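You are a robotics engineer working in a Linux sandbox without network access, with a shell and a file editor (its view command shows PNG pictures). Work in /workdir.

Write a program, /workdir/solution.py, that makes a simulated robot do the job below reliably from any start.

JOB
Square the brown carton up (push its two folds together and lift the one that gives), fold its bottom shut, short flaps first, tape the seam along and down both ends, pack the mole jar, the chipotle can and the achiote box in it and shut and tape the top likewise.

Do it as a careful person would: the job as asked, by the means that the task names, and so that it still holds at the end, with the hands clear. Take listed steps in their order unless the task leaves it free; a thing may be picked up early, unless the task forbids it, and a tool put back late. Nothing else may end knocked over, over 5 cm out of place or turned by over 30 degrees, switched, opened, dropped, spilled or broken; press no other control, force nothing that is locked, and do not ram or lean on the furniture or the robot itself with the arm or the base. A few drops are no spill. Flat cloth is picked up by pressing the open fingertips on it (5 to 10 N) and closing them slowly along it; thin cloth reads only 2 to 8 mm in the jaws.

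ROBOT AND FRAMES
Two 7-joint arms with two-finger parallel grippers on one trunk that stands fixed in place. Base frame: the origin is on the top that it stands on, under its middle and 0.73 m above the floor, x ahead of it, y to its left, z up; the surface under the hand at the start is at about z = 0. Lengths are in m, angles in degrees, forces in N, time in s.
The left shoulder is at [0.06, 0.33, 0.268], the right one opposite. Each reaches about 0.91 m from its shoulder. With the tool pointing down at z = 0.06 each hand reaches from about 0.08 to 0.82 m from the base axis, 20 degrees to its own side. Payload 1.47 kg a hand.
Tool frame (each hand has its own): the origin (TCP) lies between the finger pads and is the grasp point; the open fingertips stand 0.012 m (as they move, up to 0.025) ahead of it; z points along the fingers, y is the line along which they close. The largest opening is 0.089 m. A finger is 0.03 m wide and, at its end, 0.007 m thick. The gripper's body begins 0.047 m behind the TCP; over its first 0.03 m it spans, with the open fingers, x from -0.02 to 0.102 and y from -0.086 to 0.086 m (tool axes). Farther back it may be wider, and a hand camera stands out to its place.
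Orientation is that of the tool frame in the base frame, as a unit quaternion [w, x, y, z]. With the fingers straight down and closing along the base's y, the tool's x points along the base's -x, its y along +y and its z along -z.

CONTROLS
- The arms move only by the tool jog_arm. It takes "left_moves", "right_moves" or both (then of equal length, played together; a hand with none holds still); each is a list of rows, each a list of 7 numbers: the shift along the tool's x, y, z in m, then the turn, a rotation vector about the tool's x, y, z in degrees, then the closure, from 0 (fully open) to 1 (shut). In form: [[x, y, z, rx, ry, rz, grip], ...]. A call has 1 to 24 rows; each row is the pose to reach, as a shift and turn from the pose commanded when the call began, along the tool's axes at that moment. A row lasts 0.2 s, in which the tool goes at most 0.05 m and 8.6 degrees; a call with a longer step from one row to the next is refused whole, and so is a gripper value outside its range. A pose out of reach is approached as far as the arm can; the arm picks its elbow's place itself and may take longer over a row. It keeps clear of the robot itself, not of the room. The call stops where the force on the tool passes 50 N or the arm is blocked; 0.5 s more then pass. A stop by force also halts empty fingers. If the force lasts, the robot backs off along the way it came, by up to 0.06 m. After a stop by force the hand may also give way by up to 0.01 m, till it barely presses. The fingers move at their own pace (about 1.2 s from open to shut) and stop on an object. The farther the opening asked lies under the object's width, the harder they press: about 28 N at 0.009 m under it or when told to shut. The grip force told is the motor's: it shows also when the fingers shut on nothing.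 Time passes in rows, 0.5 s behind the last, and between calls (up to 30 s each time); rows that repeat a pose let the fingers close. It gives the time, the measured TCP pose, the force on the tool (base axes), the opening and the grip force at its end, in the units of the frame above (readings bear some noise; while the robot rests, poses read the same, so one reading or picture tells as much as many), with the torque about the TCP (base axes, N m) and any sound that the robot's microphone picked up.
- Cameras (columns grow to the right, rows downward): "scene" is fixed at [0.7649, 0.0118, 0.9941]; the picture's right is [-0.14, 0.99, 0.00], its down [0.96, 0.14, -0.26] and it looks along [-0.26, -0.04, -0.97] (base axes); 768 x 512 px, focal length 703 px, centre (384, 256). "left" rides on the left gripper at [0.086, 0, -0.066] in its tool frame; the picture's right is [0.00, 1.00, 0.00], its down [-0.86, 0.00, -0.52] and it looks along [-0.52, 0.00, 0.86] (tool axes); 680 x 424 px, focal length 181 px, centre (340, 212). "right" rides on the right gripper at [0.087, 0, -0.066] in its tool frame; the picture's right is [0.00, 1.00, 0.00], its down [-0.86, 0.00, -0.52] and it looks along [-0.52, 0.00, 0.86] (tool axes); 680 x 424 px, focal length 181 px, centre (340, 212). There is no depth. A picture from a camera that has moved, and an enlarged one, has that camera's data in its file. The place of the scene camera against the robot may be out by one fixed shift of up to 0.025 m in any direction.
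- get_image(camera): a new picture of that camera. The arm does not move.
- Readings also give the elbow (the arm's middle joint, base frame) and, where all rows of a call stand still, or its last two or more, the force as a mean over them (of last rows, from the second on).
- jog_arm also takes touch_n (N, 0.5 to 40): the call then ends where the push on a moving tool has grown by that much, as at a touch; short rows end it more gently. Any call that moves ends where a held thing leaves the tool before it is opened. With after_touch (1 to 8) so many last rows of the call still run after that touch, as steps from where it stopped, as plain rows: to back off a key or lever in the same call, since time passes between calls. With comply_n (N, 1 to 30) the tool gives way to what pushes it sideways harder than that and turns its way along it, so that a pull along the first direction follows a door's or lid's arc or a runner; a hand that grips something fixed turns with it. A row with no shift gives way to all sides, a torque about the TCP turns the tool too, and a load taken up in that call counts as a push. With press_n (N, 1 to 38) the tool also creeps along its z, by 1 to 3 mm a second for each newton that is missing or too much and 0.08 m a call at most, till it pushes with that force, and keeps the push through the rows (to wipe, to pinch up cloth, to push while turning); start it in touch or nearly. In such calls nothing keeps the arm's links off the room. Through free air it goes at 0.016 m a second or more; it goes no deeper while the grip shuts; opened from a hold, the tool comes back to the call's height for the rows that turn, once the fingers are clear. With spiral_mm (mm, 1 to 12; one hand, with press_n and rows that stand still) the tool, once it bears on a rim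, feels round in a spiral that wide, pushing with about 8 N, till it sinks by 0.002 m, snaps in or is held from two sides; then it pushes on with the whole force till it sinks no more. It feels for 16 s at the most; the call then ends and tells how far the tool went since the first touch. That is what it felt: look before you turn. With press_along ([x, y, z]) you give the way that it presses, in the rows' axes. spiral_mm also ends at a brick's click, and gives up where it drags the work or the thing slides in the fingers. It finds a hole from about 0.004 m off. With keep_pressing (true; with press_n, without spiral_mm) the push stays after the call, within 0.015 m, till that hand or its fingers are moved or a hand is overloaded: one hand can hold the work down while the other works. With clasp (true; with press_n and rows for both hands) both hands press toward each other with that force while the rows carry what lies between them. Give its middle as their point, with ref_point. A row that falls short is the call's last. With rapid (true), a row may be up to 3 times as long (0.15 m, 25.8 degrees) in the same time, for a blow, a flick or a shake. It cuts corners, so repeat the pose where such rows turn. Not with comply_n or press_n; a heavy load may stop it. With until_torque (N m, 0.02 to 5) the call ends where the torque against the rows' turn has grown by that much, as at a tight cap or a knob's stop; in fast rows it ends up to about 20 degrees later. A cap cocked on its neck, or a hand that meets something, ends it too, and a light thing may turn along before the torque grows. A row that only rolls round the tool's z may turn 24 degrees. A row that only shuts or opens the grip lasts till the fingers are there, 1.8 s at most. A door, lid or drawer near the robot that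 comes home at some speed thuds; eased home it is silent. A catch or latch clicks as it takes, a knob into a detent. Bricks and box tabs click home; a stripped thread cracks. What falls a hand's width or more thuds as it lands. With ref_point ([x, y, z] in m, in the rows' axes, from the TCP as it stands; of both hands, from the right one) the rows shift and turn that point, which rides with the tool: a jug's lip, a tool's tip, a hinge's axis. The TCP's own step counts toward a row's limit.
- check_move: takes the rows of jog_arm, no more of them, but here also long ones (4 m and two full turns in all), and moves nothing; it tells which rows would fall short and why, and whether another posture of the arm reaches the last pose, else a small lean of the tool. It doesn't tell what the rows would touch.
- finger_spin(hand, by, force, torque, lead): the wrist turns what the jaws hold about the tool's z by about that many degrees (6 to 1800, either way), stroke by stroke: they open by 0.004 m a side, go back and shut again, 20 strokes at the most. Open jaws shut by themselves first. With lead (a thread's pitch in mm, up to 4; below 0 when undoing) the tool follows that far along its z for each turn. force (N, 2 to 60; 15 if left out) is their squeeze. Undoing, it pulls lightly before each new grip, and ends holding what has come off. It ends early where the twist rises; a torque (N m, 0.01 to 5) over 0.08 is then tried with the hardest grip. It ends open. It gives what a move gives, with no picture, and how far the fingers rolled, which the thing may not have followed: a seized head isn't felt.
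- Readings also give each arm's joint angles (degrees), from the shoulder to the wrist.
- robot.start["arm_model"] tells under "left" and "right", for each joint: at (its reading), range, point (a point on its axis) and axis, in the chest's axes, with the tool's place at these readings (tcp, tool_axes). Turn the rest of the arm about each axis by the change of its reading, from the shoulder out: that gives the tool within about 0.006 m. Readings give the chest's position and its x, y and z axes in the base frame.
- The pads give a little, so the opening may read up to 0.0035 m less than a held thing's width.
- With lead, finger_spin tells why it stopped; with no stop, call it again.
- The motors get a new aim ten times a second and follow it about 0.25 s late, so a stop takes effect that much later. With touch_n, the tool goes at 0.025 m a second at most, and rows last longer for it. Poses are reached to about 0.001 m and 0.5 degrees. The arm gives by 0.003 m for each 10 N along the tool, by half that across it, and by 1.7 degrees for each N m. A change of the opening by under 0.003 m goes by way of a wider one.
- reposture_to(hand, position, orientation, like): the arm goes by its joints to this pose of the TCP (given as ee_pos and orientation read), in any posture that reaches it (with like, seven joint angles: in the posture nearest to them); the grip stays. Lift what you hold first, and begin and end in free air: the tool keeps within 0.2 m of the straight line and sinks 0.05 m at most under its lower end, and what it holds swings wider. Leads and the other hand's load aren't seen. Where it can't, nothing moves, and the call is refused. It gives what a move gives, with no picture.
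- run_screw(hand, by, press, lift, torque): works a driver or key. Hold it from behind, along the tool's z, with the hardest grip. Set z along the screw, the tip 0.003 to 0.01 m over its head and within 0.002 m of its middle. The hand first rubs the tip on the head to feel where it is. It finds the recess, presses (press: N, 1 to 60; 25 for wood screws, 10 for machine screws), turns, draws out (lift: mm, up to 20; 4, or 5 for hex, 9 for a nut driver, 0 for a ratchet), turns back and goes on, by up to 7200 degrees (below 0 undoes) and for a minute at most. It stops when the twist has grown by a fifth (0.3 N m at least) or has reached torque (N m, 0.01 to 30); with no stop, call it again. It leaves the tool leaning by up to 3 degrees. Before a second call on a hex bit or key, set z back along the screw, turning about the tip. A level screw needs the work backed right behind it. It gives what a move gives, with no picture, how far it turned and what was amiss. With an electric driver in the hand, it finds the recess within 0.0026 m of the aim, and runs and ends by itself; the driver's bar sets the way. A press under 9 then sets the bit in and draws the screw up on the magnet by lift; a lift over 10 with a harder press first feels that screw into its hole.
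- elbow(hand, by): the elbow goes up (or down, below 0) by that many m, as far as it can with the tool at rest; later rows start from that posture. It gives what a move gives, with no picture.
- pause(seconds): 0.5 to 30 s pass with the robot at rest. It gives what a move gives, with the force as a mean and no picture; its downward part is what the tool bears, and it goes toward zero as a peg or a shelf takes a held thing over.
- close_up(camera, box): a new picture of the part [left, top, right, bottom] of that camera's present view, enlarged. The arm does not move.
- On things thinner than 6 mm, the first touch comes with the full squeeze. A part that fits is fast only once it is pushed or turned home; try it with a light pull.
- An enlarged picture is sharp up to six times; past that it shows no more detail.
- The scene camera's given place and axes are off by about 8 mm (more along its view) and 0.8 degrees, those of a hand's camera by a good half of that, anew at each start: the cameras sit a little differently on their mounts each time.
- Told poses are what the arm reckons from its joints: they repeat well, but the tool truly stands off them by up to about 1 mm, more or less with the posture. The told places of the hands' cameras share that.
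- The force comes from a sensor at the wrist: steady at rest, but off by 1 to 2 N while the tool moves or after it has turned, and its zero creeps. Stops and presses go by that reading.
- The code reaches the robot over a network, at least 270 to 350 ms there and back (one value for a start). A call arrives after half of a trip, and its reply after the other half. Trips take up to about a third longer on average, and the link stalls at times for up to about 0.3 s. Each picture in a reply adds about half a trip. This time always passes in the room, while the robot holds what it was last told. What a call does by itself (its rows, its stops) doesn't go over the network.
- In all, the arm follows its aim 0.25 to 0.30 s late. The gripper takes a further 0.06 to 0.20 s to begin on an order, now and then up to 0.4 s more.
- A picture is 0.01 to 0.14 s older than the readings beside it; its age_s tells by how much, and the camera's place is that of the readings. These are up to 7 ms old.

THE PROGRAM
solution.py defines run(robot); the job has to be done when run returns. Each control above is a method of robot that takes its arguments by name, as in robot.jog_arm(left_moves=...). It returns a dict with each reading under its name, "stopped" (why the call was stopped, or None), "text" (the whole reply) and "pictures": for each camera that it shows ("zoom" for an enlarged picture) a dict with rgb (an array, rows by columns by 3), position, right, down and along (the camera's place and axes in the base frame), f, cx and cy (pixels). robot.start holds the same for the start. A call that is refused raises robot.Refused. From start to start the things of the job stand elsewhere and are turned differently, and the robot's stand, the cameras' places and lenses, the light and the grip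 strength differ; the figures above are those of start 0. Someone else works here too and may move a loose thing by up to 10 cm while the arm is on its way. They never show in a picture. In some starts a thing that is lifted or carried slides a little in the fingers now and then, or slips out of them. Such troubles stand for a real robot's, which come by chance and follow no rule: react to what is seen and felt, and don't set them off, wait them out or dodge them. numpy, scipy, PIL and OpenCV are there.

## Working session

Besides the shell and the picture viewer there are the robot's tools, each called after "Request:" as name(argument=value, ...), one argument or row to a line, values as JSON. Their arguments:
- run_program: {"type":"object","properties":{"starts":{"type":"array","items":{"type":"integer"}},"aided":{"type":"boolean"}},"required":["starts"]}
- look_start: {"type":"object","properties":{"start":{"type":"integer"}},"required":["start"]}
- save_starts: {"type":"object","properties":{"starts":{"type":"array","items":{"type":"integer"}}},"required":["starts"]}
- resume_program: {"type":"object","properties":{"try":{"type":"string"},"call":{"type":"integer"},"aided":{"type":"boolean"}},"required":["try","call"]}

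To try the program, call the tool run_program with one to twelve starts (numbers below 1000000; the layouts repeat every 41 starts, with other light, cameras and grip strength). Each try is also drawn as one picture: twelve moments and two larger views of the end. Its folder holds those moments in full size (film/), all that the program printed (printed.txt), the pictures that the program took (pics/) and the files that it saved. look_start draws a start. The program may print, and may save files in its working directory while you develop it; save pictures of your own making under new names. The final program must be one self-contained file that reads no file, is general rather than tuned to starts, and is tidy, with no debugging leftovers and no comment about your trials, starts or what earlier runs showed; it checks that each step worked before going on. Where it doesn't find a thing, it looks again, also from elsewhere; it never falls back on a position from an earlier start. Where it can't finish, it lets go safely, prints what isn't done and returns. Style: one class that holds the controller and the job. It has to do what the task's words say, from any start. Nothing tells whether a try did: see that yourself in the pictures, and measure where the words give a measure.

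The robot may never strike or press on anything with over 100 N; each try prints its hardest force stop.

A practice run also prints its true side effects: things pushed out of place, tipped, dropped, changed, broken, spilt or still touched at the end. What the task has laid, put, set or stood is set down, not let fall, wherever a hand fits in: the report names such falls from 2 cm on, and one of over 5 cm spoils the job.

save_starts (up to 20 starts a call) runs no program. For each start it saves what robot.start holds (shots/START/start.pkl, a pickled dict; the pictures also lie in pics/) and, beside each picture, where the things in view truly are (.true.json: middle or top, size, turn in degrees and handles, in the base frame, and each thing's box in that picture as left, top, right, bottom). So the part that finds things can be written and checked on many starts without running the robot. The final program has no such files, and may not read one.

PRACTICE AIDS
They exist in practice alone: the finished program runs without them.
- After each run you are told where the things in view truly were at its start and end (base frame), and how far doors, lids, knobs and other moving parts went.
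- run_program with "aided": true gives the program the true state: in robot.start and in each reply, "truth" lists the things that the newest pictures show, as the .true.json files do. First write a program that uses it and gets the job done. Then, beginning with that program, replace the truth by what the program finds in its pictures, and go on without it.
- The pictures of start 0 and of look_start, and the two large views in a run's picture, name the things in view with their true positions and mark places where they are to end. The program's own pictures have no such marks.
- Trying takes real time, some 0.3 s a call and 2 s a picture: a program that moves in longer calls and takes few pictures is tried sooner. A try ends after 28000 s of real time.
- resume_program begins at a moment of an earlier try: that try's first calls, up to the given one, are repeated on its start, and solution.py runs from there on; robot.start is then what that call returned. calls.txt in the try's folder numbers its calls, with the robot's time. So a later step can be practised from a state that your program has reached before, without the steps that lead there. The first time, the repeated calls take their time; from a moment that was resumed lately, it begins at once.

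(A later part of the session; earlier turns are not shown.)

```bash
cd /workdir && head -22 runs/038_start27/printed.txt | cut -c1-130; python3 - <<'E'
p='src/c_motion.py'; s=open(p).read()
old=s[s.index("                self.settle()\n                if self.mere_parting(stopped):"):s.index("            rows = rows[len(batch):]\n")]
new='''                self.settle()
                self.keep_holding(before, batch[0])
                row = min(int(re.search(r"row (\\d+)", stopped + "row 99")[1]), len(batch))
                return self.mere_parting(stopped) and self.move(rows[row - 1:], step, turn, **options)
'''
s=s.replace(old,new)
open(p,'w').write(s)
E
cat tab.py | head -20; cat dev/vtest.py
```

```text
== 16 fold the long top flaps call 399 t=788
 see carton 0.547 -0.010 120 q0.94 err 1 1 -0.8
  longs 90.1 Bt=90 Ft=90 Lb=90 Lt=90 Rb=90 Rt=92 F [-1.6 -0.3  5. ] [0.9 2.2 4.6]
  held 90.1 Bt=90 Ft=89 Lb=90 Lt=90 Rb=90 Rt=92 F [-2.6  0.2 11.4] [ 0.3 -0.1 -0.6]
== 17 tape the first half of the top seam call 417 t=822
 see carton 0.546 -0.008 126 q0.97 err -3 0 1.8
 see gun 0.604 -0.400 183 q0.73 err 1 -1 0.8
gun 0.0221 [ 0.2  0.  -4.4] [0.06, -0.28, 0.0]
wall [ 1.9 -3.4  0. ] [-1.5  0.2 11. ] 0.0221 ['rip']
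wall [ 2.5 -3.3 -0.7] [-1.5  0.1 11.2] 0.0221 ['rip', 'rip']
wall [ 2.8 -4.2 -0.2] [-1.4  0.4 11.1] 0.0221 ['rip', 'rip', 'rip']
top [ 0.7 -0.4  6.7] ['rip', 'rip', 'rip', 'rip'] [ 0.     0.    -0.005]
top [ 0.5 -1.   7.2] ['rip', 'rip', 'rip', 'rip', 'rip']
top [ 0.6 -0.7  6.9] ['rip', 'rip', 'rip', 'rip', 'rip', 'rip', 'rip']
top [ 0.7 -0.1  6.5] ['rip', 'rip', 'rip', 'rip', 'rip', 'rip', 'rip', 'rip']
off ['rip', 'rip', 'rip', 'rip', 'rip', 'rip', 'rip', 'rip', 'snap']
 see carton 0.549 -0.009 124 q0.92 err 0 -0 0.6
tape [45 46 49 64 63 62 61 61 60 58]
== 18 turn the carton round call 460 t=898
 see carton 0.550 -0.009 124 q0.87 err 1 -1 -0.3
clasp (48, 10, -10) [-8.4 10.7  4. ] [ 6.6 -8.5 -0.7]
  carried 90.1 Bt=90 Ft=90 Lt=90 Rt=92 F [ 7.5  7.8 -0.8] [-10.4  -7.9   5.7]
import json,pickle,numpy as np,glob
def truth(s):
    T={}
    for f in glob.glob(f'/workdir/shots/{s}/pics/*.true.json'):
        for t in json.load(open(f))['things']:
            if t['name'] not in T or len(t)>len(T[t['name']]): T[t['name']]=t
    return T
if __name__=='__main__':
  names={}
  for s in range(41):
    for n in truth(s): names.setdefault(n,[]).append(s)
  for n,v in names.items(): print(n,len(v))
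  for s in (2,5,17): 
    print(s)
    for n,t in truth(s).items(): print('  ',{k:v for k,v in t.items() if k!='box'})
import sys,pickle,types,time; sys.path[:0]=['/workdir','/workdir/dev']
exec(''.join(open('/workdir/src/'+f).read() for f in ('a_geom.py','b_sight.py','c_motion.py')))
import tab
np.set_printoptions(precision=3,suppress=True,linewidth=200)
def true(s):
    T=tab.truth(s); o={}
    i=T['brown carton inside']; o['flat']=vec(*(i['top']+rot(UP,i['yaw']-90)@vec(-.045,.085,0))[:2],i['yaw'])
    t=T['carton leaflet']; o['leaflet']=vec(*(t['centre']+rot(UP,t['yaw']-90)@vec(.096,0,0))[:2],t['yaw']-90)
    if 'red tape gun' in T: g=T['red tape gun']; o['tape gun']=vec(*(g['centre']+rot(UP,g['yaw'])@vec(-.092,-.017,0))[:2],g['yaw'])
    if 'aluminum tray' in T: g=T['aluminum tray']; o['tray']=vec(*g['centre'][:2],g['yaw']+90)
    for n in GOODS:
        if n in T: o[n]=vec(*T[n]['centre'][:2],T[n]['yaw'])
    return o
def one(s,stop=0):
    d=pickle.load(open(f'/workdir/shots/{s}/start.pkl','rb')); b=Packer(types.SimpleNamespace(start=d)); T=true(s); t0=time.time()
    balls=[np.concatenate(x) for x in zip(*(b.standing(h) for h in HANDS))]
    cams={k:Camera(1 if k!='scene' else .5) for k in d['pictures']}
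    V=[View(d['pictures'][k],cams[k],*balls) for k in cams]
    g=np.stack(np.meshgrid(np.arange(.3,.7,.02),np.arange(-.55,.4,.02),[0]),-1).reshape(-1,3)
    for v in V: v.camera.brown[:2]+=np.nanpercentile(v.sample(g),40,0)[:2]+(.19,.24)
    p=search(V,SHAPES['flat'],(.3,.8,.03),(-.4,.4,.03),(0,180,12))
    g=np.stack(np.meshgrid(np.arange(-.17,.17,.02),np.arange(-.1,.1,.02),[.01]),-1).reshape(-1,3)
    for v in V: v.camera.brown+=np.nanmedian(v.sample(placed(g,p)),0); v.sums={}
    P={'flat':calibrate(V,p)}; Q={'flat':quality(V,SHAPES['flat'],P['flat'])}
    if stop: return V,T
    for v in V: v.hide(placed(slab(.42,.285,0,.014),P['flat']))
    def find(n,*r): P[n]=search(V,SHAPES[n],*r); Q[n]=quality(V,SHAPES[n],P[n])
    find('leaflet',(.2,.55,.03),(-.3,.3,.04),(-60,61,12))
    for v in V: v.hide(placed(slab(.001,.42,0,.297)@LEAFLET_LEAN.T,P['leaflet']))
    h=search(V,[(drum(.037,.053,.055),'red',1)],(.2,.85,.025),(-.65,.65,.025),(0,1,1))
    find('tape gun',(h[0]-.14,h[0]+.15,.02),(h[1]-.14,h[1]+.15,.02),(0,360,10))
    for v in V: v.hide(placed(slab(.32,.14,0,.06,(.092,.017,0)),P['tape gun']))
    for n in ('achiote box','mole jar','chipotle can'):
        find(n,(.05,.85,.02),(-.6,.7,.02),(0,180,45) if 'box' in n else (0,1,1))
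        for v in V: v.hide(placed(SHAPES[n][0][0],P[n]))
    m=np.mean([P[n] for n in GOODS],0); find('tray',(m[0]-.04,m[0]+.041,.008),(m[1]-.04,m[1]+.041,.008),(0,180,4))
    o='%2d '%s
    for n in P:
        e=P[n]-T[n] if n in T else None
        o+='|%s %3.0f %.1f '%(n.split()[-1][:3],100*Q[n][0],Q[n][1])+('%3.0f%4.0f'%tuple(1e3*e[:2])+('%3.0f'%wrap(e[2],180) if n[-3:] not in('jar','can') else '') if e is not None else ' '*(7 if n[-3:] in('jar','can') else 10))
    return o+' %.0fs'%(time.time()-t0)
if __name__=='__main__':
    from multiprocessing import Pool
    for o in Pool(2).imap(one,[int(a) for a in sys.argv[1:]] or range(41)): print(o,flush=True)
```

```bash
cd /workdir && python3 - <<'E'
p='dev/dry.py'; s=open(p).read()
s=s.replace('''def make(start):
    ns=load()
''','''def true(ns,s):
    import tab
    vec,rot,UP=ns['vec'],ns['rot'],ns['UP']; T=tab.truth(s); o={}
    i=T['brown carton inside']; o['carton']=vec(*(i['top']+rot(UP,i['yaw']-90)@vec(-.045,.085,0))[:2],i['yaw'])
    t=T['carton leaflet']; o['leaflet']=vec(*(t['centre']+rot(UP,t['yaw']-90)@vec(.096,0,0))[:2],t['yaw']-90)
    if 'red tape gun' in T: g=T['red tape gun']; o['tape gun']=vec(*(g['centre']+rot(UP,g['yaw'])@vec(-.092,-.017,0))[:2],g['yaw'])
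    if 'aluminum tray' in T: g=T['aluminum tray']; o['tray']=vec(*g['centre'][:2],g['yaw']+90)
    for n in ns['GOODS']:
        if n in T: o[n]=vec(*T[n]['centre'][:2],T[n]['yaw'])
    return o
def make(start):
    ns=load()
''').replace('''        def show(s,*a): pass
''','''        def show(s,*a): pass
        def survey(s):
            if os.environ.get('SEE'): return ns['Packer'].survey(s)
            for n,p in true(ns,start).items(): s.note(n,p)
            s.fence(); s.table_end=s.pose['carton'][0]+.04; s.stand_back()
''').replace("open('/tmp/dry_src.py','w').write(src); exec(compile(src,'/tmp/dry_src.py','exec'),ns)","f='/tmp/dry_src_%d.py'%(os.getpid()%50); open(f,'w').write(src); exec(compile(src,f,'exec'),ns)")
s=s[:s.index("if __name__")]+'''def one(a):
    import io,contextlib
    start,last=a; ns,d=make(start); T=time.process_time(); out=''
    for k,(text,f) in enumerate(d.steps()[:last+1]):
        buf=io.StringIO(); bad=False
        with contextlib.redirect_stdout(buf):
            try: f()
            except ns['Trouble'] as e: print('TROUBLE',e,[x.name for x in traceback.extract_tb(e.__traceback__)][1:]); bad=True
        if buf.getvalue(): out+='\\n   [%d] '%k+buf.getvalue().strip().replace('\\n','; ')
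        if k==3: spot=d.pose['carton'][:2]; out+=' spot %s'%spot
        if bad: break
    return re.sub(r'(?<=\\d)\\.(?=[ \\]])','',re.sub(r'(?<=\\S) +',' ','%d: cpu %.0f'%(start,time.process_time()-T)+out))
if __name__=='__main__':
    from multiprocessing import Pool
    last=int(sys.argv[2]) if len(sys.argv)>2 else 99
    starts=range(41) if sys.argv[1]=='all' else [int(a) for a in sys.argv[1].split(',')]
    for o in Pool(2).imap(one,[(s,last) for s in starts]): print(o,flush=True)
'''
s=s.replace("import sys,glob","import os; os.environ['OMP_NUM_THREADS']=os.environ['OPENBLAS_NUM_THREADS']='1'\nimport sys,glob")
open(p,'w').write(s)
E
time python3 dev/dry.py all > /tmp/dry.txt 2>&1; wc /tmp/dry.txt; grep -c TROUBLE /tmp/dry.txt; awk '/^[0-9]+:/{s=$1} /TROUBLE/{print s,$0}' /tmp/dry.txt | cut -c1-260
```

```text
  41  257 1985 /tmp/dry.txt
0
real	0m20.287s
user	0m39.320s
sys	0m0.231s
```

```bash
cd /workdir && tail -41 /tmp/dry.txt | cut -c1-200 | head -30
```

```text
0: cpu 19
   [1] choose 0.11 105 spot [ 0.545 -0.155]
   [5] astray right [0.029 0.001 0.015] [-18.155 43 3.582 42.073 29.927 122.779 54.895]
   [9] choose -0.04 (110, -20, 30); reach 0.02 left leaflet gap 0.006 ball 14 slack 5 haste 23 [-160 -56 170 73 65 99 120]
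   [10] choose -0.02 (110, -10, 10); reach 0.06 left leaflet gap 0.008 ball 16 slack 5 haste 20 [ 106 20 -65 122 -170 -7 -40]
   [13] choose 0.0 0
   [15] astray left [-0.004 -0 0.014] [ 36.495 66.626 -79.943 4.801 -94.914 -95 -26.746]
   [17] reach 0.4 right leaflet gap 0.043 ball 1 slack 13 haste 7 [ 7 -11 10 147 162 47 -158]
1: cpu 16 spot [ 0.535 -0.01 ]
   [9] choose 0.4 (110, -20, 30); reach 0.37 left leaflet gap 0.023 ball 14 slack 18 haste 32 [ -1 -20 40 163 24 -3 135]
   [13] choose 0.0 0
multiprocessing.pool.RemoteTraceback: 
"""
Traceback (most recent call last):
  File "/workdir/dev/dry.py", line 46, in one
    try: f()
         ~^^
  File "/tmp/dry_src_24.py", line 1268, in tape_half
    self.take_gun()
    ~~~~~~~~~~~~~^^
  File "/tmp/dry_src_24.py", line 1194, in take_gun
    self.approach("tape gun", way, cameras=("scene", "right"))
    ~~~~~~~~~~~~~^^^^^^^^^^^^^^^^^^^^^^^^^^^^^^^^^^^^^^^^^^^^^
  File "/tmp/dry_src_24.py", line 888, in approach
    was = self.pose[name]
          ~~~~~~~~~^^^^^^
KeyError: 'tape gun'
```

```bash
cd /workdir && python3 - <<'E'
p='dev/dry.py'; s=open(p).read()
s=s.replace('''        if n in T: o[n]=vec(*T[n]['centre'][:2],T[n]['yaw'])
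''','''        if n in T: o[n]=vec(*T[n]['centre'][:2],T[n]['yaw'])
    o.setdefault('tape gun',vec(.5,-.47,180))
    j,c,b=ns['GOODS']; o.setdefault(c,o.get('tray',vec(.4,.3,0)))
    if j not in o: o[j]=2*o[c]-o[b]
    if b not in o: o[b]=vec(*(2*o[c]-o[j])[:2],o['tray'][2]+90)
''')
open(p,'w').write(s)
p='src/d_find.py'; s=open(p).read()
s=s.replace('''options, (name, "table")) if''','''options, (name, "table", "tray" * (name in GOODS))) if''')
open(p,'w').write(s)
E
time python3 dev/dry.py all > /tmp/dry.txt 2>&1; wc /tmp/dry.txt; grep -c TROUBLE /tmp/dry.txt; awk '/^[0-9]+:/{s=$1} /TROUBLE|astray/{print s,$0}' /tmp/dry.txt | cut -c1-200
```

```text
 101 1523 8400 /tmp/dry.txt
24
0:    [5] astray right [0.029 0.001 0.015] [-18.155 43 3.582 42.073 29.927 122.779 54.895]
0:    [15] astray left [-0.004 -0 0.014] [ 36.495 66.626 -79.943 4.801 -94.914 -95 -26.746]
2:    [5] astray right [ 0.029 -0.012 0.016] [-14.737 42.579 24.382 46.212 19.463 111.866 68.524]
3:    [10] choose 0.38 (110, -20, 10); astray left [-0.023 -0.013 0.018] [ 67.219 64.33 -85.007 108.763 -94.42 -95 175 ] ; astray left [ 0.027 0.068 -0.05 ] [-18.344 30.705 22.623 157.371 -63.181 -70.
4:    [4] reach -0.3 right carton gap 0.062 ball 17 slack -4 haste 23 [ 9 48 -9 26 21 112 70]; TROUBLE the right arm has no room to work ['fold_short_flaps', 'bend_short_flaps', 'approach', 'reach']
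5:    [5] astray right [0.014 0.029 0.019] [-11.299 69.14 33.718 -1.894 13.626 131.738 80.186]
6:    [5] astray right [0.024 0.002 0.016] [-16.163 43.927 13.414 42.23 26.354 117.38 63.438]
7:    [4] reach -9.0 right no posture; TROUBLE the right arm has no room to work ['fold_short_flaps', 'bend_short_flaps', 'approach', 'reach']
8:    [4] reach -9.0 right no posture; TROUBLE the right arm has no room to work ['fold_short_flaps', 'bend_short_flaps', 'approach', 'reach']
9:    [5] astray right [ 0.006 -0.001 0.004] [-18.218 48.965 17.475 32.343 24.519 122.682 65.632]
10:    [5] astray right [0.024 0.005 0.015] [-14.605 47.217 8.636 36.049 29.752 120.411 63.363]
11:    [4] reach -9.0 right no posture; TROUBLE the right arm has no room to work ['fold_short_flaps', 'bend_short_flaps', 'approach', 'reach']
12:    [4] reach -9.0 right no posture; TROUBLE the right arm has no room to work ['fold_short_flaps', 'bend_short_flaps', 'approach', 'reach']
13:    [4] reach -9.0 right no posture; TROUBLE the right arm has no room to work ['fold_short_flaps', 'bend_short_flaps', 'approach', 'reach']
15:    [5] astray right [0.026 0.003 0.019] [-17.782 51.777 17.858 29.571 23.084 122.217 66.515]
16:    [4] reach -9.0 right no posture; TROUBLE the right arm has no room to work ['fold_short_flaps', 'bend_short_flaps', 'approach', 'reach']
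17:    [1] choose -9.0 95; reach 0.07 left leaflet gap 0.019 ball 1 slack 5 haste 18 [-145 30 147 176 137 -11 -71]; reach -9.0 right no posture; TROUBLE the right arm has no room to work ['square', 'r
18:    [0] TROUBLE there is no free way for the left arm ['survey', 'stand_back', 'reach', 'route']
20:    [9] choose 0.02 (110, -20, 30); reach -0.01 left leaflet gap 0.005 ball 14 slack 17 haste 40 [ 2 -19 31 164 11 -4 142]; TROUBLE there is no free way for the right arm ['lay_on_side', 'tip_over'
21:    [4] reach -9.0 right no posture; TROUBLE the right arm has no room to work ['fold_short_flaps', 'bend_short_flaps', 'approach', 'reach']
23:    [4] reach -9.0 right no posture; TROUBLE the right arm has no room to work ['fold_short_flaps', 'bend_short_flaps', 'approach', 'reach']
24:    [5] astray right [0.025 0.006 0.015] [-16.346 50.49 9.489 30.338 29.092 123.399 63.592]
26:    [5] astray right [0.025 0.006 0.012] [ -7.3 44.203 -2.948 40.509 37.852 119.243 61.675]
26:    [9] choose -0.36 (110, -20, 30); reach -0.37 left leaflet gap -0.013 ball 14 slack 9 haste 42 [-78 -10 108 148 -18 -8 166]; TROUBLE the left arm has no room to work ['lay_on_side', 'tip_over', 
28:    [4] reach -0.31 right leaflet gap 0.048 ball 3 slack -5 haste 24 [ 9 48 3 25 13 111 75]; TROUBLE the right arm has no room to work ['fold_short_flaps', 'bend_short_flaps', 'approach', 'reach']
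29:    [4] reach -9.0 right no posture; TROUBLE the right arm has no room to work ['fold_short_flaps', 'bend_short_flaps', 'approach', 'reach']
30:    [4] reach -9.0 right no posture; TROUBLE the right arm has no room to work ['fold_short_flaps', 'bend_short_flaps', 'approach', 'reach']
31:    [4] reach -9.0 right no posture; TROUBLE the right arm has no room to work ['fold_short_flaps', 'bend_short_flaps', 'approach', 'reach']
32:    [4] reach -9.0 right no posture; TROUBLE the right arm has no room to work ['fold_short_flaps', 'bend_short_flaps', 'approach', 'reach']
33:    [4] reach -9.0 right no posture; TROUBLE the right arm has no room to work ['fold_short_flaps', 'bend_short_flaps', 'approach', 'reach']
34:    [4] reach -9.0 right no posture; TROUBLE the right arm has no room to work ['fold_short_flaps', 'bend_short_flaps', 'approach', 'reach']
35:    [10] choose 0.36 (110, -20, 10); reach 0.28 left leaflet gap 0.019 ball 12 slack 36 haste 23 [139 22 -91 144 91 9 69]; TROUBLE there is no free way for the left arm ['stand_upright', 'tip_over'
36:    [4] reach -9.0 right no posture; TROUBLE the right arm has no room to work ['fold_short_flaps', 'bend_short_flaps', 'approach', 'reach']
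38:    [1] reach -0.43 right leaflet gap -0.017 ball 14 slack 60 haste 4 [ -5 30 29 90 -16 64 37]; TROUBLE the right arm has no room to work ['square', 'make_room', 'approach', 'reach']
39:    [4] reach -9.0 right no posture; TROUBLE the right arm has no room to work ['fold_short_flaps', 'bend_short_flaps', 'approach', 'reach']
real	3m3.504s
user	5m49.760s
sys	0m0.753s
```

```bash
cd /workdir && python3 - <<'E'
import sys; sys.path.insert(0,'/workdir/dev')
import dry,numpy as np
o=[]
for s in range(41):
    ns,d=dry.make(s)
    for n,p in dry.true(ns,s).items(): d.note(n,p)
    d.fence(); d.table_end=d.pose['carton'][0]+.04
    f=lambda p:' '.join('%3.0f'%x for x in np.array(p)*(100,100,1)[:len(p)])
    o.append('%2d c%s l%s g%s|%s|%s'%(s,f(d.pose['carton']),f(d.pose['leaflet']),f(d.pose['tape gun']),f(d.work_spot()[:2]),f(d.work_spot(.17)[:2])))
for i in range(21): print('   '.join(o[i::21]))
E
```

```text
 0 c 54 -11  84 l 34  -4 -12 g 59 -46 170| 55 -15| 50 -15   21 c 61  -6  93 l 37  -6 -16 g 50 -47 180| 61  -2| 56  -3
 1 c 56  -5  78 l 31  -4   3 g 62 -39 171| 54  -1| 49  -1   22 c 56 -13  85 l 32 -12   0 g 60 -45 -180| 55  -1| 50  -6
 2 c 54 -10  93 l 33 -10  -5 g 50 -47 180| 57  -4| 52  -3   23 c 65 -14  75 l 41 -17 -14 g 50 -47 180| 69   0| 63  -0
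 3 c 50   0  85 l 29  -6  -7 g 58 -37 176| 52  -3| 47  -2   24 c 58 -13  85 l 34 -21   0 g 64 -43 175| 57 -11| 52 -10
 4 c 56  -9  65 l 35 -12   1 g 50 -47 180| 58  -5| 53  -7   25 c 55  -9 122 l 31  -2  10 g 50 -47 180| 54  -1| 49  -1
 5 c 55  -2  93 l 33  -5  -7 g 50 -47 180| 56  -6| 51  -4   26 c 61 -15  90 l 33  -5 -20 g 69 -44 -166| 57  -6| 52  -4
 6 c 63  -9 107 l 33  -2  -1 g 71 -42 174| 56  -9| 51 -10   27 c 53  -8  90 l 32  -8   0 g 60 -40 -180| 54  -3| 49  -3
 7 c 56 -13 101 l 38 -14   0 g 50 -47 180| 60  -4| 56  -5   28 c 56  -8  91 l 34 -11  -4 g 50 -47 180| 57  -1| 52  -2
 8 c 56   3  96 l 37 -10  -6 g 50 -47 180| 60   0| 56   0   29 c 65  -8  88 l 37  -2   4 g 50 -47 180| 61  -6| 55  -4
 9 c 56 -16  86 l 32 -12   0 g 50 -47 180| 54 -11| 49  -9   30 c 68 -12  98 l 48 -12  10 g 50 -47 180| 71 -13| 66 -11
10 c 53 -12  75 l 34 -14   2 g 62 -42 -175| 57  -9| 52 -10   31 c 61  -7 107 l 37  -3  -6 g 50 -47 180| 59 -10| 54 -11
11 c 62 -11  78 l 39 -19 -19 g 73 -43 -174| 64 -15| 40  15   32 c 58  -3  78 l 37  -6  -8 g 50 -47 180| 61  -1| 56  -1
12 c 66  -8  76 l 37 -18  -1 g 71 -50 159| 60  -8| 55  -8   33 c 63 -15  77 l 36 -10   0 g 71 -47 171| 58 -10| 53  -8
13 c 59 -10  99 l 36  -4  -3 g 69 -44 -172| 58  -9| 53  -8   34 c 65 -10  78 l 37  -1  -4 g 50 -47 180| 60  -8| 55  -6
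14 c 53 -12  90 l 32 -12   0 g 60 -45 -180| 54  -3| 50  -4   35 c 54 -11  95 l 29  -2   8 g 59 -54 153| 53 -11| 48  -9
15 c 53 -10  96 l 35 -13   3 g 60 -46 -160| 57 -11| 53 -11   36 c 60  -7  78 l 42   1  -1 g 68 -40 -175| 64   0| 60   0
16 c 60  -3  83 l 36  -2 -14 g 50 -47 180| 59  -4| 53  -5   37 c 50  -5 107 l 30  -2   3 g 50 -47 180| 53   0| 48   0
17 c 45  25 156 l 26  11  47 g 75  11 -130| 40 -25| 40 -24   38 c 63 -12  81 l 45  -2  58 g 71 -50 166| 40 -17| 40 -17
18 c 54  -5 123 l 31   0  -5 g 50 -47 180| 53  -5| 48  -6   39 c 62  -7 118 l 35 -10   9 g 50 -47 180| 59 -11| 54 -12
19 c 50 -16  79 l 29  -5   1 g 60 -48 177| 52 -15| 47 -15   40 c 53  -8  90 l 32  -8   0 g 60 -40 -180| 54   0| 49  -1
20 c 55   2  86 l 30  -6 -10 g 50 -47 180| 54   0| 49   0
```

```bash
cd /workdir && python3 - <<'E'
p='src/e_job.py'; s=open(p).read()
old=s[s.index("    def bend_short_flaps"):s.index("    def fold_short_flaps")]
new='''    def bend_short_flaps(self, start, end, radius, seconds):
        """Takes both short flaps from one angle to another with the fingertips, holds them there and lets go."""
        def way(pose, roll):
            middle, along, across = axes_of(pose, left=True)

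            def step(angle, off=0.0, rise=0.0):
                edge, lean = 0.015 if angle > 75 else -0.015, np.interp(angle, (0, 65), (2, 15))
                out = END - CARD / 2 - (radius - edge) * sin(angle) + (CARD / 2 + off) * cos(angle)
                up = self.deck() - 0.006 + (radius - edge) * cos(angle) + (CARD / 2 + off) * sin(angle) + rise
                point = middle + sin(roll) * (0.1 * across + 0.006 * UP) + up * UP
                return {h: poke(point + SIDE[h] * out * along, SIDE[h] * along, lean, 1.0, rot(along, -roll), edge) for h in HANDS}

            return [step(start, 0.022, 0.05), step(start, 0.018), *map(step, np.linspace(start, end, 11)), step(110), step(90), step(80, 0, 0.1)]

        roll = self.approach("carton", way, (0, 12, 24))
        steps = way(self.pose["carton"], roll)
        if not self.move(steps[1:2], step=0.01, touch_n=6):
            raise Trouble("the fingers came down on something")
        bent = self.move(steps[2:-3], step=0.006, touch_n=14)
        if bent:
            self.call("pause", seconds=seconds)
        self.show("shorts")  # DEV
        self.move(steps[-3:], step=0.015)
        self.show("shorts")  # DEV
        self.form = "low trough" if self.upright else "tall trough"
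        if not bent:
            raise Trouble("something is in the way of a short flap")

'''
s=s.replace(old,new)
s=s.replace("behind=0.22","behind=0.17")
s=s.replace('''        self.shift("right", 0.12 * UP - 0.2 * along)
''','''        self.shift("right", 0.04 * UP - 0.03 * along)
        self.face_the_end()
''')
old=s[s.index("    def check_strip"):s.index("        views = self.find(\"carton\")\n        middle, along, across = axes_of(self.pose[\"carton\"], left=True)\n        wall = [")]
new='''    def face_the_end(self):
        """Takes the right hand to where its camera sees the carton's right end and its seam."""
        def way(roll):
            middle, along, _ = axes_of(self.pose["carton"], left=True)
            return [{"right": poke(middle - (END + 0.03) * along + (self.deck() + 0.05) * UP, -along, 12, 0.0, rot(along, -roll))}]

        steps = way(self.choose(way, ROLLS, ("carton",)))
        self.reach(steps)

    def check_strip(self):
        """Looks whether the tape's colour shows all along the strip, on both sides of the seam."""
        self.face_the_end()
'''
s=s.replace(old,new).replace('''        steps = way(self.choose(way, ROLLS, ("carton",)))
        self.reach(steps)''','''        self.reach(way(self.choose(way, ROLLS, ("carton",))))''')
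open(p,'w').write(s)
p='src/d_find.py'; s=open(p).read(); s=s.replace("behind=0.22","behind=0.17"); open(p,'w').write(s)
p='src/b_sight.py'; s=open(p).read(); s=s.replace("ROLLS = (10, 0, 20, -10, 30, -20, 45)","ROLLS = (10, 0, 20, -10, 32, -22, 45, -35)"); open(p,'w').write(s)
p='src/c_motion.py'; s=open(p).read()
s=s.replace("best = np.argmax(marks - 0.0006 * norm(q - now) + 0.6 * elbow - 0.0008 * np.abs(q[:, 2]))","best = np.argmax(np.minimum(marks, 0.3 + 0.25 * marks) - 0.0004 * norm(q - now) + 0.6 * elbow - np.abs(q) @ AWKWARD)")
open(p,'w').write(s)
p='src/a_geom.py'; s=open(p).read()
s=s.replace("\n# Balls that cover the left arm","AWKWARD = vec(5, 0, 8, 0, 3, 0, 1) * 1e-4  # what each degree of a joint takes off a posture's mark\n\n# Balls that cover the left arm")
open(p,'w').write(s)
E
time python3 dev/dry.py all > /tmp/dry.txt 2>&1; wc /tmp/dry.txt; grep -c TROUBLE /tmp/dry.txt; awk '/^[0-9]+:/{s=$1} /TROUBLE|astray/{print s,$0}' /tmp/dry.txt | cut -c1-170
```

```text
  130  2362 11438 /tmp/dry.txt
17
0:    [10] choose -0.1 (100, -35, 10); reach -0.12 left leaflet gap 0.006 ball 14 slack 0 haste 34 [-67 15 102 148 -37 8 175]; TROUBLE the left arm has no room to work ['
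3:    [19] reach 0.33 right leaflet gap 0.025 ball 1 slack 11 haste 8 [ 8 31 -7 140 -33 -84 16]; left room gap -0.007 ball 6 slack 8 haste 12 [ 8 -58 6 173 51 43 106]; TR
11:    [2] choose -2.22 (90, 10, 32); reach -0.03 left room gap 0.004 ball 7 slack 3 haste 21 [ 0 -39 -6 178 107 32 -26]; reach -2.18 right room gap -0.059 ball 7 slack 0
12:    [9] left room gap -0.005 ball 7 slack 31 haste 3 [-29 73 59 80 7 81 144]; TROUBLE the left arm would hit something ['lay_on_side', 'tip_over', 'carry', 'move', 'gu
13:    [10] choose 0.22 (110, -35, 20); reach 0.21 left leaflet gap 0.016 ball 13 slack 12 haste 36 [ 163 -11 -124 145 30 -1 113]; left leaflet gap -0.003 ball 13 slack 1
17:    [1] choose -9.0 95; reach 0.07 left leaflet gap 0.019 ball 1 slack 5 haste 18 [-145 30 147 176 137 -11 -71]; reach -9.0 right no posture; TROUBLE the right arm has
18:    [0] TROUBLE there is no free way for the left arm ['survey', 'stand_back', 'reach', 'route']
20:    [9] TROUBLE there is no free way for the right arm ['lay_on_side', 'tip_over', 'carry', 'approach', 'reach', 'route']
21:    [10] choose -0.11 (110, -35, 20); reach -0.14 left leaflet gap -0.002 ball 13 slack 36 haste 14 [-31 -12 57 145 63 25 80]; TROUBLE the left arm has no room to work
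23:    [11] reach -9.0 left no posture; TROUBLE the left arm has no room to work ['pack', 'stow', 'approach', 'reach']
25:    [8] left room gap -0.005 ball 6 slack 20 haste 10 [ 10 -58 2 161 39 50 118]; TROUBLE the left arm would hit something ['tape_half', 'lay_strip', 'let_go', 'go', 'm
26:    [9] choose -0.21 (100, -35, 10); reach -0.05 left leaflet gap 0.003 ball 13 slack 14 haste 17 [ 7 76 -11 44 62 127 127]; TROUBLE there is no free way for the right
30:    [2] choose -0.49 (100, 20, 32); reach 0.14 left leaflet gap 0.012 ball 11 slack 11 haste 32 [ 0 71 44 41 -5 84 124]; reach -0.39 right leaflet gap -0.015 ball 13 s
35:    [18] TROUBLE there is no free way for the left arm ['turn_round', 'swivel', 'carry', 'approach', 'reach', 'route']
36:    [9] choose -0.33 (110, -35, 45); reach -0.34 left room gap -0.012 ball 13 slack -1 haste 19 [ -2 85 -5 29 64 126 137]; TROUBLE the left arm has no room to work ['l
37:    [8] left room gap -0.010 ball 6 slack 19 haste 10 [ 13 -60 -2 162 34 51 121]; TROUBLE the left arm would hit something ['tape_half', 'lay_strip', 'let_go', 'go', '
38:    [1] reach -0.43 right leaflet gap -0.017 ball 13 slack 61 haste 4 [ 0 29 23 91 -12 63 35]; TROUBLE the right arm has no room to work ['square', 'make_room', 'appro
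39:    [11] reach 0.14 left carton gap 0.050 ball 17 slack 7 haste 11 [ 49 51 -20 37 14 92 -133]; astray left [ 0.002 -0.006 0.002] [ 42.693 62.953 -12.552 10.851 10.518 
real	5m13.663s
user	10m19.488s
sys	0m1.085s
```

```bash
cd /workdir && python3 - <<'E'
p='src/c_motion.py'; s=open(p).read()
old=s[s.index("    def choose(self"):]
new='''    def choose(self, way, options, but=("carton", "table"), best=-np.inf):
        """The first option whose way leaves hands and arms enough room, or else the one that leaves most, and its mark."""
        choice = None
        for option in options:
            steps = way(option)
            paths = {hand: [step[hand] for step in steps] for hand in steps[0]}
            mark = min(self.hand_gap(hand, path, but) for hand, path in paths.items()) / 0.02
            for hand, path in paths.items():
                if mark > best:
                    mark = min(mark, self.plan(hand, path, tries=40)[0])
            if mark > best:
                best, choice = mark, option
            if best > ROOMY:
                break
        return choice, best
'''
s=s.replace(old,new)
old=s[s.index("    def plan(self"):s.index("    def route(self")]
new='''    def plan(self, hand, path, avoid=None, tries=160):
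        """The best posture to begin a path in: its mark and its track."""
        now = self.joints(hand)
        q = self.arm[hand].postures(path[0][0], path[0][1], now, self.rng, tries)
        if not len(q):
            return -9.0, None
        marks, tracks = self.follow(hand, q, path, avoid)
        elbow = self.arm[hand].balls(q)[:, 6, 2]
        best = np.argmax(np.minimum(marks, 0.3 + 0.25 * marks) - 0.0004 * norm(q - now) + 0.6 * elbow - np.abs(q) @ AWKWARD)
        return marks[best], tracks[best]

'''
s=s.replace(old,new)
s=s.replace('''        raise Trouble(f"there is no free way''','''        print("route", start.round(), goal.round(), ends, len(trees[0]), len(trees[1]))  # DEV
        raise Trouble(f"there is no free way''')
open(p,'w').write(s)

p='src/a_geom.py'; s=open(p).read()
s=s.replace("        q = q[error < 1e-3]\n","        q = q[(error < 1e-3) & (np.abs(q[:, 0]) < 115) & (np.abs(q[:, 2]) < 115)]\n")
open(p,'w').write(s)

p='src/b_sight.py'; s=open(p).read()
s=s.replace("TAPING = 120  # heading of the seam at which the right arm has most room for the gun\n","ROOMY = 0.6  # a mark at which a way is good enough\n")
s=s.replace("# How the goods are gripped","STYLES = [(roll, lean) for lean in (0, 20) for roll in ROLLS]  # likewise for a clasp, with more lean to the side\n# How the goods are gripped")
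open(p,'w').write(s)

p='src/d_find.py'; s=open(p).read()
old=s[s.index("    def approach(self"):]
new='''    def approach(self, name, way, options=(None,), cameras=("scene", "left", "right")):
        """Brings the hands to the start of way(pose, option) and looks again. Gives the steps and the option that suits."""
        for _ in range(4):
            was = self.pose[name]
            option = self.choose(partial(way, was), options(was) if callable(options) else options,
                                 (name, "table", "tray" * (name in GOODS)))[0]
            self.reach(way(was, option))
            start = dict(self.aim)
            self.find(name, cameras)
            steps = way(self.pose[name], option)
            if all(steps_between(start[h], steps[0][h], 0.03, 12) == 1 and self.aim[h] is start[h] for h in steps[0]):
                self.move(steps[:1])
                return steps, option
        raise Trouble(f"the {name} does not stay in its place")

    def off_leaflet(self, pose, margin=0.015):
        """The carton's pose, moved out as far as it takes to keep its foot off the leaflet."""
        foot, out, _ = axes_of(self.pose["leaflet"])
        short = margin - ((placed(slab(*self.size()[:2], 0, 0), pose) - foot) @ out).min()
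        return pose + max(short, 0) * out

    def best_place(self, headings, *needs):
        """A pose for the carton in which the hands have room for each (way, options) that is needed."""
        now, places = self.pose["carton"], []
        rim = slab(*self.size()[:2], 0.005, 0)[0]
        rim = np.concatenate([np.linspace(a, b, 9) for a, b in zip(rim, np.roll(rim, 1, 0))])
        for (rank, turn), y, margin in product(enumerate(headings), np.arange(-0.21, 0.1, 0.03), (0.015, 0.04, 0.075, 0.11)):
            pose = self.off_leaflet(vec(0.43 + margin, y, now[2] + wrap(turn - now[2], 180)), margin)
            crowded = sum(max(room - gap_to_blocks(placed(rim, pose), 0, self.things.get(name, [])), 0)
                          for name, room in (("tape gun", 0.09), ("tray", 0.04), *((name, 0.1) for name in GOODS)))
            far = max(norm(pose[:2] - arm.points[0, :2]) for arm in self.arm.values())
            places.append((abs(far - 0.58) + 0.2 * abs(pose[1]) + 0.012 * rank + 3 * crowded + 3 * max(pose[0] - self.table_end, 0), pose))
        places = [pose for _, pose in sorted(places, key=lambda p: p[0])]
        stay = self.form != "lying tube" and min(abs(wrap(turn - now[2], 180)) for turn in headings) < 6
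        best, choice = -np.inf, None
        for pose in [now] * stay + places[:8] + places[8:60:3]:
            self.note("carton", pose)
            mark = np.inf
            for way, options in needs:
                if mark > best:
                    mark = min(mark, self.choose(partial(way, pose), options, best=best)[1])
            if mark > best:
                best, choice = mark, pose
            if best > ROOMY - 0.1:
                break
        self.note("carton", now)
        if best < 0.4: print("place", round(best, 2), choice)  # DEV
        return choice
'''
s=s.replace(old,new); open(p,'w').write(s)

p='src/e_job.py'; s=open(p).read()
# squaring
s=s.replace('''        self.approach("carton", way, [goal])
        steps = way(self.pose["carton"], goal)
''','''        steps = self.approach("carton", way, [goal])[0]
''')
old=s[s.index("    def raise_walls"):s.index("        self.show(\"up\")")]
new='''    def raising(self, pose, end):
        """Steps that come down at the folds and open the carton till it lies square with the pose end."""
        wall, start = self.lower_wall(pose)
        steps = [self.fold_step(wall, start, 0.012, 0.13), self.fold_step(wall, start, 0.012, 0.002)]
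        for share in np.linspace(0.05, 1, 14):
            angle = start + (88 - start) * share
            steps.append(self.fold_step(wall + (end - wall) * share ** 2, angle, np.interp(angle, (8, 45, 88), (-0.014, -0.004, 0.0))))
        return steps

    def raise_walls(self, overbend, push):
        """Pushes the two folds together, lifts the one that gives, and bends it past square so that it stays."""
        form, self.form = self.form, "lying tube"
        end = self.best_place((95, 105, 85, 115, 75), *self.clasp_needs(partial(self.tipping, *self.tips()[0])))
        self.form = form
        self.note("carton", self.pose["carton"])
        steps = self.approach("carton", self.raising, [end])[0]
        wall, start = self.lower_wall(self.pose["carton"])
        lifter, stay = steps[0]
        self.move([self.fold_step(wall, start, 0.012, 0.025)])
        if not self.move(steps[1:2], step=0.005, touch_n=5):
            raise Trouble("the fingers came down on something")
        rest = self.force(lifter)
        self.move([self.fold_step(wall, start, -0.007)], step=0.004)
        if start < 10:
            if (self.force(lifter) - rest) @ axes_of(wall)[1] < 3:
                raise Trouble("the fingers have missed the folds")
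            self.move([self.fold_step(wall, 7, -0.014), self.fold_step(wall, 7, -push)], step=0.003)
            self.show("pushed")  # DEV
        self.form = "lying tube"
        self.note("carton", (*end, 0))
        if not (self.move(steps[3:9], step=0.012, touch_n=12) and self.move(steps[9:], step=0.012)):
            self.move([self.fold_step(wall, start, -0.007), steps[1]], step=0.012)
            raise Trouble("the fold does not give")
        wall = end
'''
s=s.replace(old,new)
s=s.replace('''        for overbend in (145, 150, 155):
            self.raise_walls(overbend)''','''        for overbend in (145, 150, 155):
            self.raise_walls(overbend, 0.02)''')
old=s[s.index("    def carry(self"):s.index("    # ------------------------------------------------------------- folding")]
new='''    @staticmethod
    def clasp_way(course, hand, pose, style):
        """One hand's steps to come down beside the carton, clasp it, take it along a course and let go.

        course(pose) gives its track of (middle, heading, roll), the half of its length and the tool's least lean."""
        track, half, lean = course(pose)

        def step(point, turn, roll, gap, rise=0.0):
            along = rot(UP, turn) @ X
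            return {hand: poke(point + SIDE[hand] * (half + gap) * along + rise * UP, SIDE[hand] * along,
                               lean + style[1], 0.5, rot(along, -roll - style[0]), -0.015)}

        return ([step(*track[0], 0.03, 0.05), step(*track[0], 0.016)] + [step(*w, -0.008) for w in track]
                + [step(*track[-1], 0.02), step(*track[-1], 0.035, 0.05)])

    def clasp_needs(self, course):
        return [(partial(self.clasp_way, course, hand), STYLES) for hand in HANDS]

    def carry(self, course, form, goal):
        """Clasps the carton between both hands and takes it along a course, at whose end it has this form and pose."""
        def way(pose, styles):
            return [{**left, **right} for left, right in zip(*(self.clasp_way(course, h, pose, s) for h, s in zip(HANDS, styles)))]

        def options(pose):
            return [[self.choose(partial(one, pose), styles)[0] for one, styles in self.clasp_needs(course)]]

        steps, option = self.approach("carton", way, options)
        if not self.move(steps[1:2], step=0.01, touch_n=4):
            raise Trouble("the fingers came down on something")
        rest = self.force("left") - self.force("right")
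        self.move(steps[2:3], step=0.005)
        held = norm(self.force("left") - self.force("right") - rest) > 6
        print("clasp", option, self.force("left"), self.force("right"))  # DEV
        if not held:
            self.move(steps[1::-1])
            raise Trouble("the hands have missed the carton")
        del self.things["carton"]
        done = self.move(steps[3:-3], step=0.02, turn=5) and self.move(steps[-3:-2], step=0.002)
        self.form = form
        self.note("carton", goal)
        self.show("carried")  # DEV
        self.move(steps[-2:-1], step=0.008)
        self.move(steps[-1:])
        if not done:
            raise Trouble("the carton was stopped on its way")

    def tips(self):
        """The three quarter turns: which way round, the carton's half depth and height before, and where it is clasped."""
        return ((np.sign(sin(self.pose["carton"][2])), TUBE, FLANK, (0, 0.006)),
                (-1, FLANK, TALL / 2, (0, 0.035)), (-1, TALL / 2, FLANK, (-0.024, 0)))

    @staticmethod
    def tipping(way_round, depth, height, hold, pose):
        """The course of a quarter turn about the carton's length: its far side goes up if way_round is 1, down if it is -1.

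        hold is where the hands clasp its ends: away from the robot and up, from their middle."""
        (middle, along, across), track = axes_of(pose, left=True), []
        for share, rise in ((0, 0), *((s, 0.008) for s in np.linspace(0, 1, 10)), (1, 0.001)):
            angle = 90 * share * way_round
            point = middle + (height * cos(angle) + depth * abs(sin(angle)) + rise) * UP
            track.append((point + rot(along, -angle) @ (hold[0] * across + hold[1] * UP), heading(along), angle - 45 * way_round))
        return track, END, 29 + abs(sum(pose[3:]))

    def tip_over(self, number, form):
        if number:
            self.set_for((95, 105, 85, 115, 75), *(need for tip in self.tips()[number:] for need in self.clasp_needs(partial(self.tipping, *tip))))
        self.upright = number == 2
        self.carry(partial(self.tipping, *self.tips()[number]), form, self.pose["carton"][:3])

    def swivel(self, goal):
        """Turns and shifts the carton on the table to this pose, in as many holds as it takes."""
        height, lean = {"tube": (0.15, 28), "low": (0.075, 16), "lying": (0.14, 16)}.get(self.form, (0.075, 28) if self.upright else (0.155, 16))
        for _ in range(6):
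            now = self.pose["carton"][2]
            sense = np.sign(goal[2] - now)
            skew = 90 + wrap(now - 90 + np.clip(goal[2] - now, -16, 16) / 2, 90) - np.clip(goal[2] - now, -16, 16) / 2 - now
            last = abs(goal[2] + skew - 90) < 50
            end = self.off_leaflet(vec(*goal[:2], goal[2] if last else 90 + 45 * sense - skew))

            def course(pose):
                track = [(self.off_leaflet(pose + (end - pose) * share, 0.012) if share else pose, rise)
                         for share, rise in ((0, 0), *((s, 0.005) for s in np.linspace(0, 1, 9)), (1, 0))]
                return [(vec(*p[:2], height + rise), p[2] + skew, 0) for p, rise in track], self.size()[int(abs(wrap(skew, 180)) > 45)] / 2, lean

            self.carry(course, self.form, end)
            if last:
                return
        raise Trouble("the carton does not turn")

    def set_for(self, headings, *needs, more=0):
        """Moves the carton, if need be, to where the hands have room for what is needed."""
        goal = self.best_place(headings, *needs) + (0, 0, more)
        if (goal != self.pose["carton"]).any():
            self.swivel(goal)

'''
s=s.replace(old,new)
old=s[s.index("    def bend_short_flaps"):s.index("        if not self.move(steps[1:2], step=0.01, touch_n=6):")]
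new='''    def short_flap_way(self, start, end, radius, pose, roll):
        middle, along, across = axes_of(pose, left=True)

        def step(angle, off=0.0, rise=0.0):
            edge, lean = 0.015 if angle > 75 else -0.015, np.interp(angle, (0, 65), (2, 15))
            out = END - CARD / 2 - (radius - edge) * sin(angle) + (CARD / 2 + off) * cos(angle)
            up = self.deck() - 0.006 + (radius - edge) * cos(angle) + (CARD / 2 + off) * sin(angle) + rise
            point = middle + sin(roll) * (0.1 * across + 0.006 * UP) + up * UP
            return {h: poke(point + SIDE[h] * out * along, SIDE[h] * along, lean, 1.0, rot(along, -roll), edge) for h in HANDS}

        return [step(start, 0.022, 0.05), step(start, 0.018), *map(step, np.linspace(start, end, 11)), step(110), step(90), step(80, 0, 0.1)]

    def bend_short_flaps(self, start, end, radius, seconds):
        """Takes both short flaps from one angle to another with the fingertips, holds them there and lets go."""
        steps = self.approach("carton", partial(self.short_flap_way, start, end, radius), (0, 12, 24))[0]
'''
s=s.replace(old,new)
old=s[s.index("    def fold_long_flaps"):s.index("        if not self.move(steps[1:2], step=0.01, touch_n=4):\n            raise Trouble(\"the fingers came down on something\")\n        if not self.move(steps[2:], step=0.008, touch_n=18)")]
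new='''    def long_flap_way(self, pose, _=None):
        middle, along, across = axes_of(pose, left=True)

        def step(angle, off=0.0, rise=0.0):
            off += CARD / 2 + 0.007 * cos(angle)
            radius = np.interp(angle, (30, 90), (0.064, 0.057))
            out, up = FLANK - CARD / 2 - radius * sin(angle) + off * cos(angle), radius * cos(angle) + off * sin(angle) + rise
            return {h: poke(middle + s * along + SIDE[h] * out * across + (self.deck() - CARD / 2 + up) * UP, SIDE[h] * along, 42, edge=0.015)
                    for h, s in zip(HANDS, (0.05, -0.004))}

        return [step(0, 0.03, 0.05), step(0, 0.022)] + [step(a, -0.004 * sin(a)) for a in range(0, 91, 10)]

    def fold_long_flaps(self):
        """Bends both long flaps in and leaves the left hand holding them down."""
        steps = self.approach("carton", self.long_flap_way)[0]
        pose = self.pose["carton"]
'''
s=s.replace(old,new)
s=s.replace('''moved(self.aim["left"], 0.1 * UP + 0.18 * along))''','''moved(self.aim["left"], 0.08 * UP + 0.1 * along + 0.05 * X + 0.05 * Y))''')
s=s.replace('''    def roller_at(self, along_seam, height):''','''    def roller_at(self, along_seam, height, pose=None):''').replace('''        middle, along, across = axes_of(self.pose["carton"], left=True)
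        R = rot(across, 8)''','''        middle, along, across = axes_of(self.pose["carton"] if pose is None else pose, left=True)
        R = rot(across, 8)''')
old=s[s.index("    def lay_strip"):s.index("        rest, self.sounds")]
new='''    def strip_way(self, pose, _=None):
        wall = -END - ROLLER_RADIUS
        track = (wall - 0.03, 0.04), (wall - 0.008, -0.046 if self.upright else -0.052), (wall, 0.02), (0.035, 0.012), (0.06, 0.13)
        return [{"right": self.roller_at(*w, pose)} for w in track]

    def lay_strip(self):
        """Rolls tape up the carton's right end and along the seam to past its middle, and draws the gun off."""
        along, wall, steps = axes_of(self.pose["carton"], left=True)[1], -END - ROLLER_RADIUS, self.strip_way(self.pose["carton"])
        self.reach(steps)
        self.move(steps[1:2], step=0.015)
'''
s=s.replace(old,new).replace("self.roller_at(*track[-1]), step","steps[-1][\"right\"], step")
old=s[s.index("    def face_the_gun"):]
new='''    def face_the_gun(self):
        self.set_for((115, 106, 123, 97), (self.strip_way, [None]), (self.long_flap_way, [None]),
                     (partial(self.short_flap_way, 0, 150, 0.07), (0, 12, 24)))

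    def turn_round(self):
        self.set_for((115, 106, 123, 97), (self.strip_way, [None]), more=-180)

'''
s=s.replace(old,new); open(p,'w').write(s)

p='src/f_pack.py'; s=open(p).read()
s=s.replace('''        turn = self.approach(name, way, turns, ("scene", "left"))''','''        steps, turn = self.approach(name, way, turns, ("scene", "left"))''').replace("self.move(way(self.pose[name], turn), step","self.move(steps, step")
old=s[s.index("    def stow"):s.index("            self.show(\"blocked\")")]
new='''    def stow_way(self, name, pose, _=None, closed=True):
        point, out = self.berth(name, pose)
        lean = GRASPS[name][2]
        if lean:
            track = (0.205, 0.018, 15 * (name == "mole jar")), (0.125, 0.014, 2), (0.085, 0.014, 2), (0.068, 0.003, lean), (0.012, 0.002, lean)
        else:
            track = (0.205, -0.008, 0), (0.012, -0.008, 0)
        return [{"left": self.goods_grasp(name, point + off * out + rise * UP, out, closed, tilt)} for rise, off, tilt in (*track, (0.007, 0, lean))]

    def stow(self, name):
        way = partial(self.stow_way, name)
        self.approach("carton", way)
        pose = self.pose["carton"]
        if not self.move(way(pose), step=0.008, turn=3, touch_n=4):
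'''
s=s.replace(old,new)
s=s.replace('''    def pack(self, name):
''','''    def pack(self, name):
        self.set_for((105, 95, 115, 85, 125, 75), *((partial(self.stow_way, other), [None]) for other in GOODS if other in self.pose))
''')
s=s.replace("self.stand_bottom_up","partial(self.tip_over, 0, \"tube\")").replace("self.lay_on_side","partial(self.tip_over, 1, \"lying\")").replace("self.stand_upright","partial(self.tip_over, 2, \"tall\")")
open(p,'w').write(s)
E
time python3 dev/dry.py 27,18,0,23
```

```text
multiprocessing.pool.RemoteTraceback: 
"""
Traceback (most recent call last):
  File "/workdir/dev/dry.py", line 50, in one
    try: f()
         ~^^
  File "/tmp/dry_src_33.py", line 1317, in face_the_gun
    self.set_for((115, 106, 123, 97), (self.strip_way, [None]), (self.long_flap_way, [None]),
    ~~~~~~~~~~~~^^^^^^^^^^^^^^^^^^^^^^^^^^^^^^^^^^^^^^^^^^^^^^^^^^^^^^^^^^^^^^^^^^^^^^^^^^^^^
  File "/tmp/dry_src_33.py", line 1126, in set_for
    goal = self.best_place(headings, *needs) + (0, 0, more)
           ~~~~~~~~~~~~~~~^^^^^^^^^^^^^^^^^^
  File "/tmp/dry_src_33.py", line 919, in best_place
    for pose in [now] * stay + places[:8] + places[8:60:3]:
                ~~~~~~^~~~~~
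TypeError: can't multiply sequence by non-int of type 'numpy.bool'
"""

The above exception was the direct cause of the following exception:

Traceback (most recent call last):
  File "/workdir/dev/dry.py", line 60, in <module>
    for o in Pool(2).imap(one,[(s,last) for s in starts]): print(o,flush=True)
             ~~~~~~~~~~~~^^^^^^^^^^^^^^^^^^^^^^^^^^^^^^^^
TypeError: can't multiply sequence by non-int of type 'numpy.bool'

real	0m2.717s
user	0m4.941s
sys	0m0.107s
```

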